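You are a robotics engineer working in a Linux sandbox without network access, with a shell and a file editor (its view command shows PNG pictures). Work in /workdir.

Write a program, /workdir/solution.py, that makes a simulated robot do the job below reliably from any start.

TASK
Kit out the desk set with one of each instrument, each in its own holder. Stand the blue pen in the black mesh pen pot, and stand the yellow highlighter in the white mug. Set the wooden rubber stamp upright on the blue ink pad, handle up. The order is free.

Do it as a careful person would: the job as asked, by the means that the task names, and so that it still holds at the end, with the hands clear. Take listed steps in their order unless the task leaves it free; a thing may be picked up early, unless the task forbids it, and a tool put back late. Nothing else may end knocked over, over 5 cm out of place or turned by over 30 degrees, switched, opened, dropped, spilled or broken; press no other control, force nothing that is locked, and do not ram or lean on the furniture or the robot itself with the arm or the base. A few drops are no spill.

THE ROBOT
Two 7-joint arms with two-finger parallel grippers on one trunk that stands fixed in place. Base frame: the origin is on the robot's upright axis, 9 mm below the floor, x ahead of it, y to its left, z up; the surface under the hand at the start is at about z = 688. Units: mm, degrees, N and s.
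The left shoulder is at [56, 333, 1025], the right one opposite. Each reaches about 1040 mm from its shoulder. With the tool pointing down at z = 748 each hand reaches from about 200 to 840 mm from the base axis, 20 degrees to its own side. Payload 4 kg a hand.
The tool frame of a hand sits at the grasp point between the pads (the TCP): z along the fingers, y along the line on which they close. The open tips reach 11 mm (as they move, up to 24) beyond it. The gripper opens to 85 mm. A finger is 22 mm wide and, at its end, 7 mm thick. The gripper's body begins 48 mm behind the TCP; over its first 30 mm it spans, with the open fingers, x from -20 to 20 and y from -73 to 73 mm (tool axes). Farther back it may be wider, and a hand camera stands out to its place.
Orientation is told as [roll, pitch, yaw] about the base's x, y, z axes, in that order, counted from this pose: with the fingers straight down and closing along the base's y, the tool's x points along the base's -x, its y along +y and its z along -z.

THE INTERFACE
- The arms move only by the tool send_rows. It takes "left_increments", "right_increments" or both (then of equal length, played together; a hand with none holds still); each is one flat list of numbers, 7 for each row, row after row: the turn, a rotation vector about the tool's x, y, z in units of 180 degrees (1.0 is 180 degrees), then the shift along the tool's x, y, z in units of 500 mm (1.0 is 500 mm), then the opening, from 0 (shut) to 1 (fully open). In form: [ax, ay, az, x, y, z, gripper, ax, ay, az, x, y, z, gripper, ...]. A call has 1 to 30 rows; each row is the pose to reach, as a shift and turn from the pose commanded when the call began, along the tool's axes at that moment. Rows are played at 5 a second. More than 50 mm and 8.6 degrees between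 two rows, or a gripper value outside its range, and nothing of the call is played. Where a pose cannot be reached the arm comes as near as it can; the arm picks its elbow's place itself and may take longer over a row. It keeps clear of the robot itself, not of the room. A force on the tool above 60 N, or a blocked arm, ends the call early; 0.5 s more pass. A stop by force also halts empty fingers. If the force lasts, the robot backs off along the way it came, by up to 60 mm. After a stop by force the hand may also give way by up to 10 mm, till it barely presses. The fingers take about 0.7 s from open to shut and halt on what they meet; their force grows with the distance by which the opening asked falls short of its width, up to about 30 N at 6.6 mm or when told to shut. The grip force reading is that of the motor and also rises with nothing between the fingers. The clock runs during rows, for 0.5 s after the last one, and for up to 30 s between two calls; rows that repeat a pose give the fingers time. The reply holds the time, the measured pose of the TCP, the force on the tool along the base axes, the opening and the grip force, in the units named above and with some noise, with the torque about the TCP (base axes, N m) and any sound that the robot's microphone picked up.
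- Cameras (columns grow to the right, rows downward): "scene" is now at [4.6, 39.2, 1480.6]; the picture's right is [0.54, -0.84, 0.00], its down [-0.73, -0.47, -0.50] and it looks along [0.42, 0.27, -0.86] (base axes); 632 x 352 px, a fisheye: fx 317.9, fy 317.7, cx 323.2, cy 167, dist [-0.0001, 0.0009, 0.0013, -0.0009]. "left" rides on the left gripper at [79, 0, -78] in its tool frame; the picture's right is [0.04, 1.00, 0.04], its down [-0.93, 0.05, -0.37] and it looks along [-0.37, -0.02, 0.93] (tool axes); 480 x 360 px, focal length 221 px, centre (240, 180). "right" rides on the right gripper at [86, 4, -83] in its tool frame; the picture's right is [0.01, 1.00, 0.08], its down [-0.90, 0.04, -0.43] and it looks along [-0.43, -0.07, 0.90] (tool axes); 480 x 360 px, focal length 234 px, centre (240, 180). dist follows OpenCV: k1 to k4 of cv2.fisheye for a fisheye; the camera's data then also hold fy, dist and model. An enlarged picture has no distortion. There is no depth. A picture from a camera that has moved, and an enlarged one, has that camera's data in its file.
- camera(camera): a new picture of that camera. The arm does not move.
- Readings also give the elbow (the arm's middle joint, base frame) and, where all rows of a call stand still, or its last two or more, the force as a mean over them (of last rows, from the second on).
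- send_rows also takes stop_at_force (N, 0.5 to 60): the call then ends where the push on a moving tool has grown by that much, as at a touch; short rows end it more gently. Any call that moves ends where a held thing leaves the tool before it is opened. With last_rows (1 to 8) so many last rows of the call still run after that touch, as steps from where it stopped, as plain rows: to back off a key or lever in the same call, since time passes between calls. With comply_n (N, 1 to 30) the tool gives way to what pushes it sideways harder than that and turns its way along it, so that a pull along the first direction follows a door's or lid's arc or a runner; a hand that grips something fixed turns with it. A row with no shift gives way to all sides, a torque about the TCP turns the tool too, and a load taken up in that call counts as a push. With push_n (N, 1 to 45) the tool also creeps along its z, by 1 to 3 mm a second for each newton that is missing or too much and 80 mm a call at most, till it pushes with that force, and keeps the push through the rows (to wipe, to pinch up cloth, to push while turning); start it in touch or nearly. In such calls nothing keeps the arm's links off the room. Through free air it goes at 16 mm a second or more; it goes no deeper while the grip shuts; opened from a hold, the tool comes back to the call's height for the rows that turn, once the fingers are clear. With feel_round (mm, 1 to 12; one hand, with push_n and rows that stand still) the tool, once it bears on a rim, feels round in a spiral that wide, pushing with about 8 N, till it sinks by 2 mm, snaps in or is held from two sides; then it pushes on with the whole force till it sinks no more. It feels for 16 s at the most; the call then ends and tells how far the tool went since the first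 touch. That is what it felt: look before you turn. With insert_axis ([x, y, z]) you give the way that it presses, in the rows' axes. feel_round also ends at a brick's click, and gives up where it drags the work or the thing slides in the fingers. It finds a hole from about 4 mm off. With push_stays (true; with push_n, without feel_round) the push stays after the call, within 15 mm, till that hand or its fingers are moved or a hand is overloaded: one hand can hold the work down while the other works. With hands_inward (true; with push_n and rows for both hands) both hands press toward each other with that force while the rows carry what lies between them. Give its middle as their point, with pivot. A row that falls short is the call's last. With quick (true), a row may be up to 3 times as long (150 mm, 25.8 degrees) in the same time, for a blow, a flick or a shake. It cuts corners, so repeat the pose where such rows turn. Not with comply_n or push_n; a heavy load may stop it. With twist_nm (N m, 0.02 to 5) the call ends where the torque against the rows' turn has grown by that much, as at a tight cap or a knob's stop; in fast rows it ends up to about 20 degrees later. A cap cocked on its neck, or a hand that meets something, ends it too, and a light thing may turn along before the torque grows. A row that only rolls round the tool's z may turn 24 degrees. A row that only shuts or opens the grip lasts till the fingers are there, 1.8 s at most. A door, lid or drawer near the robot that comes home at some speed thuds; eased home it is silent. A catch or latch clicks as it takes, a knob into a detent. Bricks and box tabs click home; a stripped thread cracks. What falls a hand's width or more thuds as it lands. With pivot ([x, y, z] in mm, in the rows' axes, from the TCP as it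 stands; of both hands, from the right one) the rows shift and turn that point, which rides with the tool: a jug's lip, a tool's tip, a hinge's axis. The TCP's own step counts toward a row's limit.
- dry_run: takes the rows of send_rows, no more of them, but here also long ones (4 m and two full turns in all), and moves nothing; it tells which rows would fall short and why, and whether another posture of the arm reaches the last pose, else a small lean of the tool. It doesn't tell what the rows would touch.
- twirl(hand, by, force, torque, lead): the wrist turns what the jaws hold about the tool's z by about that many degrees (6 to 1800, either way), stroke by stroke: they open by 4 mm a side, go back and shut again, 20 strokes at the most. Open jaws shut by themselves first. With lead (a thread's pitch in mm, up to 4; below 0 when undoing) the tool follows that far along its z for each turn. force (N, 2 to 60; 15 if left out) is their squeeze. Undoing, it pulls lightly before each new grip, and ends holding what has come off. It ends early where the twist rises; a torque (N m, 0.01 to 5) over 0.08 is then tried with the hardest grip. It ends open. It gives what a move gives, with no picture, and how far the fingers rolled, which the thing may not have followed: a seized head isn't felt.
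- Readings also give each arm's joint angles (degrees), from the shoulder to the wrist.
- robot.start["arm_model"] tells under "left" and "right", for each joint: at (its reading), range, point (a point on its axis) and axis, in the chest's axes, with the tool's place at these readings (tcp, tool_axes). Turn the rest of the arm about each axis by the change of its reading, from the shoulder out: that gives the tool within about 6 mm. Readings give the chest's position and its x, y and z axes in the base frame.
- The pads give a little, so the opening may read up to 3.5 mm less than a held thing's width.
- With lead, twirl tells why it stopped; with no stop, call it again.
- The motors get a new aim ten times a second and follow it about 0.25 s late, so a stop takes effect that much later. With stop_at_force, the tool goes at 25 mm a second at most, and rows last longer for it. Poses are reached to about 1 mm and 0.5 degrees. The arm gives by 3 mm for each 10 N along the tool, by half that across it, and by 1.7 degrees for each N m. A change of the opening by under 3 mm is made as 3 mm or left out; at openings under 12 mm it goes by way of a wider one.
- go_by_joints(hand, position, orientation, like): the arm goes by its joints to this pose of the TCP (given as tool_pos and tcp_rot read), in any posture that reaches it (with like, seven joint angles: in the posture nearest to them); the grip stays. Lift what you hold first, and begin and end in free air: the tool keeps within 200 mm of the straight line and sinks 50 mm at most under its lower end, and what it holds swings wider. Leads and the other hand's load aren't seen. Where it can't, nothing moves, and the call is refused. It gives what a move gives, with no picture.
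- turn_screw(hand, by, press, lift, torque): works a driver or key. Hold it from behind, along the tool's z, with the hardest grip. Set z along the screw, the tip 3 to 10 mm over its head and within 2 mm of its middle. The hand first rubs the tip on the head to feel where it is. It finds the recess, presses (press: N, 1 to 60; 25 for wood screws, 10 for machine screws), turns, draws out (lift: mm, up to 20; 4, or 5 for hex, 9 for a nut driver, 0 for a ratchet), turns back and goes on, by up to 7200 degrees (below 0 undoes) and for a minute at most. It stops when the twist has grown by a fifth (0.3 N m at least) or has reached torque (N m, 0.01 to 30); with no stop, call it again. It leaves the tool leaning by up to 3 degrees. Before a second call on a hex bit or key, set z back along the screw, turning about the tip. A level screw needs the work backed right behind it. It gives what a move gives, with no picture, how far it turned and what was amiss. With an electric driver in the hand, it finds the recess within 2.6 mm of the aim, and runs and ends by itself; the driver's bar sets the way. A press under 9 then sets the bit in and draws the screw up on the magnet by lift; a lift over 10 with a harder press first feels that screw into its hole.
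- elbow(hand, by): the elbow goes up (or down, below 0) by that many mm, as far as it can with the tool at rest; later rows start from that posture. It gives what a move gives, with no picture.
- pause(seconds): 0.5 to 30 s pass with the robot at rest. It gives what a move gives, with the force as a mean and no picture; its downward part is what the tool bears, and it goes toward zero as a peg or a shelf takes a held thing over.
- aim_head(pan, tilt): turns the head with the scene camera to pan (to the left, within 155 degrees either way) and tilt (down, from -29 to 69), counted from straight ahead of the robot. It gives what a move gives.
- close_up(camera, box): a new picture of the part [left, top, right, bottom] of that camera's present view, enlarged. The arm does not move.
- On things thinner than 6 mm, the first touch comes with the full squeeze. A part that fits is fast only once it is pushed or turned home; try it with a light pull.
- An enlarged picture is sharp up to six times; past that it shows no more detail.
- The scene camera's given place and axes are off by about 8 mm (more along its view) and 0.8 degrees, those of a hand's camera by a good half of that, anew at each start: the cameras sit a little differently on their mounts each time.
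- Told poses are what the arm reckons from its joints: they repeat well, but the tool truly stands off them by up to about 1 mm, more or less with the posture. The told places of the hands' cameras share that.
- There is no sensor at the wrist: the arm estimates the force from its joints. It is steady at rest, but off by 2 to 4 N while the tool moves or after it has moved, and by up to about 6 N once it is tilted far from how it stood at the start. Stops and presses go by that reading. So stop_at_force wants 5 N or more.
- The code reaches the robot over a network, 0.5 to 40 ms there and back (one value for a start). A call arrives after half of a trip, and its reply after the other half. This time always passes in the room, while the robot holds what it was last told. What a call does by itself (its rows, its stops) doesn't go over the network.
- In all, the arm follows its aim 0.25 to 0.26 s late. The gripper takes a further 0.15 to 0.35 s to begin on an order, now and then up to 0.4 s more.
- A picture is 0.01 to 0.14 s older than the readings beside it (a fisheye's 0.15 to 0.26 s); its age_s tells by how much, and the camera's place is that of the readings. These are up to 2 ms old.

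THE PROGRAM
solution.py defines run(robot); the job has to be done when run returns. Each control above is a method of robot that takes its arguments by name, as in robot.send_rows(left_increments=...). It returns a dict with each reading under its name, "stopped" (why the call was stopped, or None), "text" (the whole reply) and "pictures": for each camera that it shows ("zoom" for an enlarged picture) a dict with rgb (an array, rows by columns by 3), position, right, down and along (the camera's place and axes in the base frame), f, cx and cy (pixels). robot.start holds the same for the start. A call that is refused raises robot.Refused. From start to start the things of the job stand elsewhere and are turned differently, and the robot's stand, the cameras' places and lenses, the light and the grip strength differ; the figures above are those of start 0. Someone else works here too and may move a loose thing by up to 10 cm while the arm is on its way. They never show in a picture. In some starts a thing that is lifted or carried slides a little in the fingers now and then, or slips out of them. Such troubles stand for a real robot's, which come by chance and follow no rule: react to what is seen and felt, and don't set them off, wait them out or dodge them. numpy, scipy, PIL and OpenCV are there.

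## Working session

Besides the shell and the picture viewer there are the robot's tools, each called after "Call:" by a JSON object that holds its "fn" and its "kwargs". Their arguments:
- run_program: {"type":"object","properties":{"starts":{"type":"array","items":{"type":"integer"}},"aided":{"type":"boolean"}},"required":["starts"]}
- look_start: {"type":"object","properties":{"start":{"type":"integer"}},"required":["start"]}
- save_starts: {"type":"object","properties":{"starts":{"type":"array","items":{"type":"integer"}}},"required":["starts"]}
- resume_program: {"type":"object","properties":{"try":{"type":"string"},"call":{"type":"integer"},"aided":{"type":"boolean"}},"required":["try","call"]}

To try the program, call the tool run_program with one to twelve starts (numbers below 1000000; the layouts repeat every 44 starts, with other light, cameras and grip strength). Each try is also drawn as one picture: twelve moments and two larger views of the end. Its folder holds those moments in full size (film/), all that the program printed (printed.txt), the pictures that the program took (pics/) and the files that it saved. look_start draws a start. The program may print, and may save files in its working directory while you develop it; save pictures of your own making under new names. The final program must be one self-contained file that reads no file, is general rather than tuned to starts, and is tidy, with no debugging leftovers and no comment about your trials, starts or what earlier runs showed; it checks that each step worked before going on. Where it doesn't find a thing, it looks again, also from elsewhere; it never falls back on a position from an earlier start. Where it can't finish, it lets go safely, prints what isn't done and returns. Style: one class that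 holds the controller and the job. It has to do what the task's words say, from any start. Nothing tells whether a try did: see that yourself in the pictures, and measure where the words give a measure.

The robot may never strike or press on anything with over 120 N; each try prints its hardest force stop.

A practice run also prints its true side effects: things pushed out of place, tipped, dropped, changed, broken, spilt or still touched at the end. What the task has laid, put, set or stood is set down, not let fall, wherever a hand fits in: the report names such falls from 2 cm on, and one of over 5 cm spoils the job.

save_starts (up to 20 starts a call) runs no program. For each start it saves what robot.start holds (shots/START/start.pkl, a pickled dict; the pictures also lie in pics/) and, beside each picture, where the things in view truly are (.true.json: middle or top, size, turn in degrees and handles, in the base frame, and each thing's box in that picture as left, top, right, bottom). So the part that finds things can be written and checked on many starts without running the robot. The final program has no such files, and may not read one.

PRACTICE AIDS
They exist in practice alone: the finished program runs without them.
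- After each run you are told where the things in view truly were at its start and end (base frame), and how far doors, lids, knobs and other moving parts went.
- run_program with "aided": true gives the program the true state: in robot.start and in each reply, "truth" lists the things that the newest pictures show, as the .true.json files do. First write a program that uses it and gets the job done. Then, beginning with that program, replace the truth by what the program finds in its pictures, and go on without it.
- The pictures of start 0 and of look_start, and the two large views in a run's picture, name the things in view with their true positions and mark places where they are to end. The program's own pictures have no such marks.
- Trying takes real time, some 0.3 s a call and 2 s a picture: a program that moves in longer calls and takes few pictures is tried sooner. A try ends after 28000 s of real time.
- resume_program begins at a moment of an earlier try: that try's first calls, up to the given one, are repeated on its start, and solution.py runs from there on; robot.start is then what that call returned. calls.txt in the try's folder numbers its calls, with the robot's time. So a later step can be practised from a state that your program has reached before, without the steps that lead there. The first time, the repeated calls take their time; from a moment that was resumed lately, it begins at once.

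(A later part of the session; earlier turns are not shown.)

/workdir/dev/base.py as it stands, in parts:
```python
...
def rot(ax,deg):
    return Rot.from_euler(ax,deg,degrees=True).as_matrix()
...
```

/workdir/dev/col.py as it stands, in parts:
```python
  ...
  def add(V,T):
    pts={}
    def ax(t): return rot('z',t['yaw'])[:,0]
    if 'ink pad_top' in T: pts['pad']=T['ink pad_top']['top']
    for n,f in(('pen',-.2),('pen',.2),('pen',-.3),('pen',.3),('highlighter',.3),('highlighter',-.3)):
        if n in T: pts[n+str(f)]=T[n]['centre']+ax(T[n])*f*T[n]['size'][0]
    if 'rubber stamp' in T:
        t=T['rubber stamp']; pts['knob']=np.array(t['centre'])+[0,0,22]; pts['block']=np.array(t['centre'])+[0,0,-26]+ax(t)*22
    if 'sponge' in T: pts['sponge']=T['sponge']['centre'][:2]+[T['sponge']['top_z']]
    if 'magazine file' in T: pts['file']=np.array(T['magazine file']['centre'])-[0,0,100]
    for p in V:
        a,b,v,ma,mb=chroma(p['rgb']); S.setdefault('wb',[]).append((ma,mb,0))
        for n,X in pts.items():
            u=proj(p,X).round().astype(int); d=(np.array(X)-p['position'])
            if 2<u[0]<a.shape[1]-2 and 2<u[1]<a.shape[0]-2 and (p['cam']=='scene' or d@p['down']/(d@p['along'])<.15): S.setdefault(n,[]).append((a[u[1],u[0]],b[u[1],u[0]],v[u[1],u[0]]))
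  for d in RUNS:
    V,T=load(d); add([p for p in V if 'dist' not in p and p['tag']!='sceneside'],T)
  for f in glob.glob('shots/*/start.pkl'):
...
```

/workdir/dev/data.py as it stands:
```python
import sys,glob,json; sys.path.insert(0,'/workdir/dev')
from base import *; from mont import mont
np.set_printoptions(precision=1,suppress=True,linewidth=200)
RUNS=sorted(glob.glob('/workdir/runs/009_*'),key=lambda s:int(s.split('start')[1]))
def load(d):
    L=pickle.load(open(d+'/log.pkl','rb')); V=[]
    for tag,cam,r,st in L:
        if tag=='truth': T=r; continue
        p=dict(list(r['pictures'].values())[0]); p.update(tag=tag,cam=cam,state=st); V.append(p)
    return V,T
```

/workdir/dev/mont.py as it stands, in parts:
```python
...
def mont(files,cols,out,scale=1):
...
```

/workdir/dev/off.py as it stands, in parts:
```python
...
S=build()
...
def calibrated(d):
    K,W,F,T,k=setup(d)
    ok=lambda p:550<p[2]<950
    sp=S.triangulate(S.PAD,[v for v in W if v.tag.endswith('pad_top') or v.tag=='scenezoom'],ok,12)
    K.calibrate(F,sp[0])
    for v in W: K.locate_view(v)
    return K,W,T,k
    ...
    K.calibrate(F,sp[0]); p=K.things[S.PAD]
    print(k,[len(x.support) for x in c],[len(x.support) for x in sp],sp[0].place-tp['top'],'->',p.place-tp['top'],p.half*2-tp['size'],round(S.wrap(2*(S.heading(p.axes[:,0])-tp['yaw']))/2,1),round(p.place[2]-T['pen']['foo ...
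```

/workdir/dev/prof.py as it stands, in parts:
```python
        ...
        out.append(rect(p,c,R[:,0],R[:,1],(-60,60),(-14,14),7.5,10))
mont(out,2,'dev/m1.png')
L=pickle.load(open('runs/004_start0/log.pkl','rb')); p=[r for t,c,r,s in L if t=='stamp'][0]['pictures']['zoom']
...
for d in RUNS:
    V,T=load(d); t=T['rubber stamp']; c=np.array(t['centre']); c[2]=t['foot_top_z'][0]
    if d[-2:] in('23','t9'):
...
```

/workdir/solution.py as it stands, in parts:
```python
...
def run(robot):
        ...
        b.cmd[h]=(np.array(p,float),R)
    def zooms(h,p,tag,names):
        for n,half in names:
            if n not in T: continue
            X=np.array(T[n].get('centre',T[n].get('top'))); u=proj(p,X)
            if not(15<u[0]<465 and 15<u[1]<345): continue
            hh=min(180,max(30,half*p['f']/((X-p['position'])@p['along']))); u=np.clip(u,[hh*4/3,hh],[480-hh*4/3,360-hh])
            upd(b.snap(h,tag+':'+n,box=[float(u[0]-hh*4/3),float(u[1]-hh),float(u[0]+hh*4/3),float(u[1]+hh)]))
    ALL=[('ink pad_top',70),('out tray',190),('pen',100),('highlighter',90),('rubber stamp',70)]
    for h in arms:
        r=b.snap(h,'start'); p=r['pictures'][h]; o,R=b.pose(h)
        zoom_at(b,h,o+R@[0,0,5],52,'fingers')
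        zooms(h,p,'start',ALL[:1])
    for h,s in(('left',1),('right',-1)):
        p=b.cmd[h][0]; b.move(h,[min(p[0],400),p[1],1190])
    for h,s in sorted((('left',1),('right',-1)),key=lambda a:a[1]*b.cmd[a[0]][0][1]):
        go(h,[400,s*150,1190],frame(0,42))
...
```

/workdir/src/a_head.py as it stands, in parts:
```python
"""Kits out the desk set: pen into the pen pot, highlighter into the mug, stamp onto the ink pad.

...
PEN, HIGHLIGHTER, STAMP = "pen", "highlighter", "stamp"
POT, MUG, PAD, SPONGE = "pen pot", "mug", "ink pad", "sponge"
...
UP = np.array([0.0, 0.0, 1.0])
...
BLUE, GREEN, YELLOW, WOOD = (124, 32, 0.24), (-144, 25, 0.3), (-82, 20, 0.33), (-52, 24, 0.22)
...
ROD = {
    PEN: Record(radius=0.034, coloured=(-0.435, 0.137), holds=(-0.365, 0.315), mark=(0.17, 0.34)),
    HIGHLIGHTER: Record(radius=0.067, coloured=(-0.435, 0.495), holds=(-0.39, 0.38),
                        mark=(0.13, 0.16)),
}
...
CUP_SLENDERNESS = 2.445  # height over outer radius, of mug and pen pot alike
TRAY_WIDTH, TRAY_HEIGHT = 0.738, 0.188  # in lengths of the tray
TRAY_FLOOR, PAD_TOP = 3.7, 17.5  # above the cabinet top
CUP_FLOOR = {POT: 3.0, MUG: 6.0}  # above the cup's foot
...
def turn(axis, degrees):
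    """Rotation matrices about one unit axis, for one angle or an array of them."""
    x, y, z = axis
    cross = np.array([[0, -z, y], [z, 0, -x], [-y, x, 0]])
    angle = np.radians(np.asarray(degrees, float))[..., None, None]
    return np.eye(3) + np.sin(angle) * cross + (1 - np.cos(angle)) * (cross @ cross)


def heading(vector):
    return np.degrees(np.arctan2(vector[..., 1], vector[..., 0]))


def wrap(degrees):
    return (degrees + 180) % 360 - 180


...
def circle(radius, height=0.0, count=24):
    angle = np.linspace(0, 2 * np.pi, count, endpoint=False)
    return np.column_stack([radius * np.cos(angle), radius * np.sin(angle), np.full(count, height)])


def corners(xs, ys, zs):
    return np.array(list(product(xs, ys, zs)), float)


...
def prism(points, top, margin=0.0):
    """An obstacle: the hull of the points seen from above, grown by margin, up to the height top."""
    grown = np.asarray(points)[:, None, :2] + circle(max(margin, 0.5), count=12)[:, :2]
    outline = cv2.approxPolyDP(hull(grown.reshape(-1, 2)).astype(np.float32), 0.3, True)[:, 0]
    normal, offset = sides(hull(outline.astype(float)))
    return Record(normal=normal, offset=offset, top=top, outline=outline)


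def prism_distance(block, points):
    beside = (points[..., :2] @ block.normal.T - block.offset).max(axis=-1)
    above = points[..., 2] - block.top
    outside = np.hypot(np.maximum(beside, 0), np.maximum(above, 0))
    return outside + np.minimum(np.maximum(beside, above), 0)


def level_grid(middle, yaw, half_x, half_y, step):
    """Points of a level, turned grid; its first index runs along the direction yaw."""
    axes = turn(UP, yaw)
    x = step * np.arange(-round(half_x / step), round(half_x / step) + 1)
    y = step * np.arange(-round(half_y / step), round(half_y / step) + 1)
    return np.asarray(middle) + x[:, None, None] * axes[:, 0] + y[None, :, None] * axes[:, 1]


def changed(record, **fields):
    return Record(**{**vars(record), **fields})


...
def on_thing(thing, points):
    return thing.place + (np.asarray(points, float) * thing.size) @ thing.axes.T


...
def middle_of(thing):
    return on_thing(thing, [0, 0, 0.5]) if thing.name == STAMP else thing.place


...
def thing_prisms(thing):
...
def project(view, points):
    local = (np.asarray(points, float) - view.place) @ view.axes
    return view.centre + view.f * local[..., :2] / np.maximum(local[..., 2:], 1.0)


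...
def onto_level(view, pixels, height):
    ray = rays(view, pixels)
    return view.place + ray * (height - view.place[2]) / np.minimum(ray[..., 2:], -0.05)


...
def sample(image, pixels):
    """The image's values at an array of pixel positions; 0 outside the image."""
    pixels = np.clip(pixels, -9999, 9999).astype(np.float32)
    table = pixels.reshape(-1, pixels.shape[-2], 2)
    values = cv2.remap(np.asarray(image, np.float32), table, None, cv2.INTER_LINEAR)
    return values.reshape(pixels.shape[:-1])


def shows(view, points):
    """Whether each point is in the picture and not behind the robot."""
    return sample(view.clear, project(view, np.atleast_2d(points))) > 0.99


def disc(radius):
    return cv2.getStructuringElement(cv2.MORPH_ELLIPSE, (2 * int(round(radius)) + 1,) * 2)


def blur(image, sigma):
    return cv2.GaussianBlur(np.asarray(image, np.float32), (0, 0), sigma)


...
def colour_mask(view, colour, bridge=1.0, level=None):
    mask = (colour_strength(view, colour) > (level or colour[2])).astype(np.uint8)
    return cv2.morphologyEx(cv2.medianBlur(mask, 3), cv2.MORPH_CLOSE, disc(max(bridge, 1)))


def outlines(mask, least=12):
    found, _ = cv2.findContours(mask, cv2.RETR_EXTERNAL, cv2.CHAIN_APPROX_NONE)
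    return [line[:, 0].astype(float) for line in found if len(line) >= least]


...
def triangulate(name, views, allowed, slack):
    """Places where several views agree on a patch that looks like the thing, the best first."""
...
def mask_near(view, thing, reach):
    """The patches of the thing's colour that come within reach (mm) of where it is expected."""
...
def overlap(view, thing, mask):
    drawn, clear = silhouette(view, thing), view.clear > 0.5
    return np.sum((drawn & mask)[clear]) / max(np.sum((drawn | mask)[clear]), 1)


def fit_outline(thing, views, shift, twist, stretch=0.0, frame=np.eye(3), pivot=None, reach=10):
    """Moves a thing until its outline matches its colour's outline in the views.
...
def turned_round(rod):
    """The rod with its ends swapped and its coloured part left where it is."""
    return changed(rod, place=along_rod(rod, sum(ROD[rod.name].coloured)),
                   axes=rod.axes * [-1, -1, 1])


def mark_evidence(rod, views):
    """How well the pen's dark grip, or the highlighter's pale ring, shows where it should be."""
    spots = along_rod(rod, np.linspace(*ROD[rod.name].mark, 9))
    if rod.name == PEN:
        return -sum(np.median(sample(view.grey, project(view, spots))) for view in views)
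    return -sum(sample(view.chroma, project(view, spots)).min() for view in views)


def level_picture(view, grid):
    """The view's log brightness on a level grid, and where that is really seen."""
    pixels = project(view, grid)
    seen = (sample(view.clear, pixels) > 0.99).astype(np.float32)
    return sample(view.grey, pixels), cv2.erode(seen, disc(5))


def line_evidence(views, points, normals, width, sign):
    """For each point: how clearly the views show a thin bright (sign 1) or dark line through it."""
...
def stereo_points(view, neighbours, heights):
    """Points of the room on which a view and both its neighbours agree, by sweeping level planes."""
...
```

```bash
cd /workdir/src; sed -i 's/TRAY_FLOOR, PAD_TOP = 3.7, 17.5/TRAY_FLOOR, PAD_TOP = 3.7, 15.0/' a_head.py; cat > c_map.py <<'E'
    # ------------------------------------------------------------ finding things

    def on_top(self, points, margin=0.0):
        """Whether points lie between the cabinet's front edge and the wall."""
        depth = points @ turn(UP, self.top.yaw)[:, 0]
        return (depth > self.top.front + margin) & (depth < self.top.back - margin)

    def find_top(self, views):
        """The cabinet top: a strip round the pad, paler than the floor and darker than the wall."""
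        pad, step = self.things[PAD].place, 4
        height = pad[2] - PAD_TOP
        grid = level_grid([650, 0, height], 0, 600, 640, step)
        rise, count = 0.0, 0.0
        for view in views:
            grey, seen = level_picture(view, grid)
            rise = rise + seen * np.tanh(np.gradient(blur(grey, 1.5), axis=0) / 0.04)
            count = count + seen
        rise = rise / np.maximum(count, 1)
        depths, best = np.arange(150, 1150, 2.0), (-np.inf,)
        for yaw in np.arange(-25, 25.1, 0.5):
            ahead, across = turn(UP, yaw)[:2, :2].T
            lines = depths[:, None, None] * ahead + np.arange(-560, 561, 8)[:, None] * across
            score = sample(rise, ((lines - grid[0, 0, :2]) / step)[..., ::-1]).mean(axis=1)
            front, back = depths[:, None], depths[None]
            valid = (np.abs(back - front - 450) < 90) & (front < pad[:2] @ ahead - 60)
            valid &= back > pad[:2] @ ahead + 60
            score = np.sqrt(np.maximum(score, 0))
            total = valid * (score[:, None] + score[None])
            near, far = np.unravel_index(total.argmax(), total.shape)
            best = max(best, (total.max(), yaw, depths[near], depths[far]))
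        _, yaw, front, back = best
        self.top = Record(height=height, yaw=yaw, front=front, back=back)
        strip = [corners(span, (-2000, 2000), [0]) @ turn(UP, yaw).T
                 for span in ((front - 40, back), (back - 12, back + 900))]
        self.obstacles["cabinet"] = [prism(strip[0], height)]
        self.obstacles["wall"] = [prism(strip[1], 3000)]

    def rim_evidence(self, name, views, x, y, radius):
        rim = circle(1.0, count=60)
        middle = np.array([x, y, self.top.height + TRAY_FLOOR + CUP_SLENDERNESS * radius - 1])
        points = middle + rim * (radius - 1.7)
        return line_evidence(views, points, rim, 3.5, 1 if name == MUG else -1).mean()

    def find_cup(self, name, views, middle, reach, radii=np.arange(31, 49, 0.75)):
        """Finds the mug's pale rim or the pen pot's dark rim; returns how clearly it shows."""
        sign, step = (1 if name == MUG else -1), 1.5
        foot, best = self.top.height + TRAY_FLOOR, (-np.inf,)
        for radius in radii:
            level = [*middle[:2], foot + CUP_SLENDERNESS * radius]
            grid = level_grid(level, 0, reach + radius, reach + radius, step)
            ring = np.linalg.norm(level_grid([0, 0, 0], 0, radius + 4, radius + 4, step), axis=2)
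            ring = np.exp(-0.5 * ((ring - radius + 1.7) / step) ** 2)
            lines = 0.0
            for view in views:
                grey, seen = level_picture(view, grid)
                lines = lines + seen * np.tanh(sign * (blur(grey, 0.8) - blur(grey, 3)) / 0.1)
            score = cv2.filter2D(lines, -1, ring / ring.sum())
            best = max(best, (score.max(), *grid.reshape(-1, 3)[score.argmax(), :2], radius))
        first = np.array(best[1:])
        fit = minimize(lambda values: -self.rim_evidence(name, views, *values), first,
                       method="Nelder-Mead", options={"xatol": 0.05, "fatol": 1e-3,
                                                      "initial_simplex": first + np.eye(4, 3)})
        x, y, radius = fit.x
        radius = float(np.clip(radius, min(radii), max(radii)))
        return Record(name=name, place=np.array([x, y, foot]), radius=radius,
                      rim=foot + CUP_SLENDERNESS * radius, match=-fit.fun)

    def find_handle(self, mug, views):
        """The direction in which the mug's handle, a pale arch, stands out."""
        arch = np.array([[1.2, 0, 2.02], [1.4, 0, 2.02], [1.6, 0, 1.95], [1.75, 0, 1.8]])
        frames = turn(UP, np.arange(0, 360, 4))
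        points = mug.place + (arch * mug.radius) @ frames.transpose(0, 2, 1)
        score = line_evidence(views, points, frames[:, None, :, 1], 11, 1).mean(axis=1)
        return frames[score.argmax(), :, 0]

    def note_cup(self, cup):
        self.things[cup.name] = cup
        self.obstacles[cup.name] = [prism(cup.place + circle(cup.radius), cup.rim)]
        if cup.name == MUG:
            arch = cup.place + np.outer([1, 1.8], cup.handle) * cup.radius
            self.obstacles["handle"] = [prism(arch, cup.rim - 10, 8)]

    def find_tray(self, views):
        """Fits the rim of the tray round the pad: two sides, a back, and a front that is cut low."""
        pad = self.things[PAD]
        side, back = np.linspace(-0.47, 0.47, 30), np.linspace(-0.45, 0.45, 24) * TRAY_WIDTH
        stubs = np.outer([-1, 1], np.linspace(0.4, 0.48, 6)).ravel() * TRAY_WIDTH
        rim = np.vstack([corners(side, [-TRAY_WIDTH / 2, TRAY_WIDTH / 2], [TRAY_HEIGHT]),
                         corners([-0.5], back, [TRAY_HEIGHT]), corners([0.5], stubs, [TRAY_HEIGHT])])
        normals = np.where(np.abs(rim[:, :1]) == 0.5, [1, 0, 0], [0, 1, 0]) * np.sign(rim)

        def evidence(x, y, yaw, length):
            axes = turn(UP, yaw)
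            points = [x, y, self.top.height] + (rim * length - normals) @ axes.T
            return line_evidence(views, points, normals @ axes.T, 2.5, 1).mean()

        step, guesses = 2.5, []
        for length, skew in product(np.arange(290, 421, 6), np.arange(-8, 8.1, 2)):
            yaw = heading(pad.axes[:, 0]) + skew
            grid = level_grid([*pad.place[:2], self.top.height + TRAY_HEIGHT * length], yaw,
                              370, 270, step)
            lines = np.zeros((2, *grid.shape[:2]), np.float32)
            for view in views:
                grey, seen = level_picture(view, grid)
                for k, shape in enumerate(((9, 1), (1, 9))):
                    streak = cv2.blur(grey, shape)
                    lines[k] += seen * np.tanh((streak - cv2.blur(streak, (5, 5))) / 0.05)
            reach = np.array([60, 44])
            cells = np.round(rim[:, :2] * length / step).astype(int)
            cells += np.array(grid.shape[:2]) // 2 - reach
            score = sum(lines[abs(normal[1]), x:x + 2 * reach[0] + 1, y:y + 2 * reach[1] + 1]
                        for (x, y), normal in zip(cells, normals))
            cells = np.array(grid.shape[:2]) - 1 - 2 * reach - cells
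            mirror = sum(lines[abs(normal[1]), x:x + 2 * reach[0] + 1, y:y + 2 * reach[1] + 1]
                         for (x, y), normal in zip(cells, normals))
            for scores, flip in ((score, 0), (mirror, 180)):
                cell = np.unravel_index(scores.argmax(), scores.shape)
                place = pad.place[:2] + turn(UP, yaw)[:2, :2] @ (cell - reach) * step
                guesses.append((scores.max(), *place, yaw + flip, length))
        fits = [minimize(lambda values: -evidence(*values), guess[1:], method="Nelder-Mead",
                         options={"xatol": 0.1, "fatol": 1e-3,
                                  "initial_simplex": guess[1:] + np.eye(5, 4) * [2, 2, 1, 4]})
                for guess in sorted(guesses)[-8:]]
        best = min(fits, key=lambda fit: fit.fun)
        x, y, yaw, length = best.x
        self.things["tray"] = tray = Record(place=np.array([x, y, self.top.height]), size=length,
                                            axes=turn(UP, yaw), match=-best.fun)
        edge, high = TRAY_WIDTH / 2 - 0.004, self.top.height + TRAY_HEIGHT * length
        walls = [corners([-0.496], (-edge, edge), [0])]
        for sign in (-1, 1):
            walls += [corners((-0.496, 0.496), [sign * edge], [0]),
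                      corners([0.496], (sign * edge, sign * 0.7 * edge), [0])]
        self.obstacles["tray"] = [prism(on_thing(tray, wall), high, 1.5) for wall in walls]
        lip = on_thing(tray, corners([0.496], (-edge, edge), [0]))
        self.obstacles["tray"].append(prism(lip, self.top.height + 0.06 * length, 1.5))

    def find_clutter(self, scans):
        """Maps what else stands on the top: the blue file, the sponge, and anything tall."""
        views, height = sum(scans, []), self.top.height
        grid = level_grid([600, 0, height], 0, 450, 1150, 4)
        blue, count = 0.0, 0.0
        for view in views:
            pixels = project(view, grid)
            seen = sample(view.clear, pixels) > 0.99
            blue = blue + seen * sample(colour_mask(view, BLUE, 4), pixels)
            count = count + seen
        covered = ((count > 0) & (blue > 0.7 * count) & self.on_top(grid)).astype(np.uint8)
        blocks = [prism(grid[line[:, 1].astype(int), line[:, 0].astype(int)], height + 355, 3)
                  for line in outlines(cv2.morphologyEx(covered, cv2.MORPH_OPEN, disc(3)), 110)]
        for spot in triangulate(SPONGE, views, lambda place: 10 < place[2] - height < 50, 6)[:1]:
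            view, line = min(spot.sightings, key=lambda s: np.linalg.norm(s[0].place - spot.place))
            blocks.append(prism(onto_level(view, line, spot.place[2]), spot.place[2] + 6, 2))
        levels = height + np.r_[-700, -450, -300, -200, -130, -80, -40, np.arange(-12, 370, 6)]
        points = np.vstack([stereo_points(scan[k], (scan[k - 1], scan[k + 1]), levels)
                            for scan in scans for k in range(1, len(scan) - 1)] + [np.zeros((0, 3))])
        points = points[self.on_top(points, 15) & (points[:, 2] > height + 125)]
        for block in blocks:
            points = points[prism_distance(block, points) > 25]
        self.tall = points
        if len(points):
            tree = cKDTree(points[:, :2])
            _, group = connected_components(tree.sparse_distance_matrix(tree, 18))
            for label in np.flatnonzero(np.bincount(group) > 40):
                cluster = points[group == label]
                blocks.append(prism(cluster, cluster[:, 2].max() + 10, 12))
        self.obstacles["clutter"] = blocks

    def spot_of(self, name, views):
        """Where the views show a patch like the thing on the cabinet top, or None."""
        def allowed(place):
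            return self.on_top(place, -20) and -8 < place[2] - self.top.height < 150

        def likeness(spot):
            slender = spot.length / spot.width
            return len(spot.support) * (slender < 3 if name == STAMP else slender > 3.5)

        spots = triangulate(name, views, allowed, 9 if name == STAMP else 6)
        return max([spot for spot in spots if likeness(spot)], key=likeness, default=None)

    def measure(self, name, spot, views):
        """The pose and size of a thing at a spot, whichever way it stands or lies."""
        known = self.things.get(name)
        stretch = 0.0 if known else 0.1
        if name in ROD:
            start, end = ROD[name].coloured
            size = known.size if known else (spot.length - 3) / (end - start)
            axes = turn(UP, spot.yaw)
            rod = Record(name=name, place=spot.place - axes[:, 0] * size * (start + end) / 2,
                         axes=axes, size=size)
            rod = fit_outline(rod, views, (9, 9, 9), (0, 20, 20), stretch, axes, spot.place, 14)
            return max(rod, turned_round(rod), key=lambda way: mark_evidence(way, views))
        size = known.size if known else 78.0
        guesses = []
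        for lying, span in ((np.eye(3), 180), (turn([1, 0, 0], 90), 360), (turn([0, 1, 0], 108), 360)):
            for axes in turn(UP, np.arange(0, span, 15)) @ lying:
                stamp = Record(name=name, place=spot.place - 0.42 * size * axes[:, 2], axes=axes,
                               size=size)
                guesses.append(stamp)
        masks = [mask_near(view, guesses[0], 25) for view in views]
        guesses.sort(key=lambda stamp: -sum(overlap(v, stamp, m) for v, m in zip(views, masks)))
        fits = [fit_outline(stamp, views, (9, 9, 9), (8, 8, 20), stretch) for stamp in guesses[:2]]
        stamp = max(fits, key=lambda fit: fit.match)
        if stamp.axes[2, 2] > 0.99:
            upright = changed(stamp, axes=turn(UP, heading(stamp.axes[:, 0])))
            stamp = fit_outline(upright, views, (5, 5, 5), (0, 0, 10), stretch)
        return stamp

E
cd ..; cat > dev/off2.py <<'E'
from off import *
out=[]
for d in RUNS:
    K,W,T,k=calibrated(d); zt=T['pen']['foot_top_z'][0]; t=[time.time()]
    K.find_top([v for v in W if v.tag in('start','park','sceneside')]); e=K.top
    wide=[v for v in W if v.tag in('start','park','scan','low')]
    K.find_top(wide); t.append(time.time())
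    print(k,'top',round(K.top.height-zt,1),(e.yaw,e.front,e.back)==0 or np.array([e.yaw,e.front,e.back]),np.array([K.top.yaw,K.top.front,K.top.back,K.top.back-K.top.front]),end=' ')
    tv=sorted([v for v in W if v.tag.endswith('tray')],key=lambda v:np.linalg.norm(v.place-K.things[S.PAD].place))[:5]
    for n in(S.MUG,S.POT):
        c=K.find_cup(n,tv,K.things[S.PAD].place,280); u=T[n]; C=np.array(u['centre'])-rot('z',u['yaw'])[:,0]*(u['size'][0]-u['size'][1])/2
        print(n,np.r_[(c.place-C)[:2],c.radius-u['size'][1]/2,c.rim-u['foot_top_z'][1]],round(c.match,2),end=' ')
        if n==S.MUG: c.handle=K.find_handle(c,tv); print('h',round(S.heading(c.handle)-u['yaw']),end=' ')
        K.note_cup(c)
    t.append(time.time())
    K.find_tray(tv); r=K.things['tray']; u=T['out tray']; t.append(time.time())
    print('tray',np.r_[(r.place-u['centre'])[:2],r.size-u['size'][1],S.wrap(S.heading(r.axes[:,0])-u['yaw']+90)],round(r.match,2))
    K.find_clutter([[v for v in W if v.tag in('park','scan') and v.camera==h] for h in S.SIDE]); t.append(time.time())
    for n,tn in((S.PEN,'pen'),(S.HIGHLIGHTER,'highlighter'),(S.STAMP,'rubber stamp')):
        sp=K.spot_of(n,wide); u=T[tn]
        if sp is None: print('   ',n,'NONE',end=''); continue
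        vs=sorted([v for v in W if v.tag.endswith(':'+tn)],key=lambda v:np.linalg.norm(v.place-sp.place))[:3]
        th=K.measure(n,sp,vs); K.obstacles[n]=S.thing_prisms(th)
        dy=S.wrap(S.heading(th.axes[:,0])-u['yaw']); dy=S.wrap(2*dy)/2 if n==S.STAMP else dy
        print('   ',n,len(sp.support),np.r_[S.middle_of(th)-u['centre'],th.size-u['size'][2 if n==S.STAMP else 0],dy,np.degrees(th.axes[2,0])],round(th.match,2),end='')
    t.append(time.time()); print(np.diff(t))
    G=S.level_grid([600,0,zt],180,400,950,3); A=[]
    for v in wide:
        u=S.project(v,G); m=S.sample(v.clear,u)>.99; im=np.dstack([S.sample(v.rgb[...,c],u) for c in(2,1,0)]); im[~m]=np.nan; A.append(im)
    im=np.nan_to_num(np.nanmedian(A,0)*1.2).clip(0,255).astype(np.uint8)
    px=lambda P:np.round((G[0,0,:2]-np.array(P)[:,:2])[:,::-1]/3).astype(np.int32)
    for u in px(K.tall): cv2.circle(im,tuple(u),0,(0,255,255))
    for n,bs in K.obstacles.items():
        for b in bs: cv2.polylines(im,[px(b.outline)],True,(0,0,255))
    for n in('surface cleaner','magazine file'):
        if n in T: u=T[n]; cv2.polylines(im,[px(u['centre']+(np.array([[1,1,0],[1,-1,0],[-1,-1,0],[-1,1,0]])*u['size']/2)@rot('z',u['yaw']).T)],True,(0,255,0))
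    cv2.putText(im,f"{k} "+str([int(b.top-zt) for b in K.obstacles['clutter']]),(5,15),0,.5,(255,255,255)); out.append(im)
mont(out,3,'dev/m1.png')
E
python3 -W ignore dev/off2.py
```

```text
1 top -0.3 [ -5.5 368.  816. ] [ -5.5 372.  814.  442. ] mug [1.  1.  0.7 1. ] 0.91 h -1 pen pot [ 1.6 -2.6  0.1 -1.4] 0.49 Traceback (most recent call last):
  File "/workdir/dev/off2.py", line 16, in <module>
    K.find_tray(tv); r=K.things['tray']; u=T['out tray']; t.append(time.time())
    ~~~~~~~~~~~^^^^
  File "/tmp/sol.py", line 819, in find_tray
    score = sum(lines[abs(normal[1]), x:x + 2 * reach[0] + 1, y:y + 2 * reach[1] + 1]
                for (x, y), normal in zip(cells, normals))
  File "/tmp/sol.py", line 819, in <genexpr>
    score = sum(lines[abs(normal[1]), x:x + 2 * reach[0] + 1, y:y + 2 * reach[1] + 1]
                ~~~~~^^^^^^^^^^^^^^^^^^^^^^^^^^^^^^^^^^^^^^^^^^^^^^^^^^^^^^^^^^^^^^^^
IndexError: only integers, slices (`:`), ellipsis (`...`), numpy.newaxis (`None`) and integer or boolean arrays are valid indices
```

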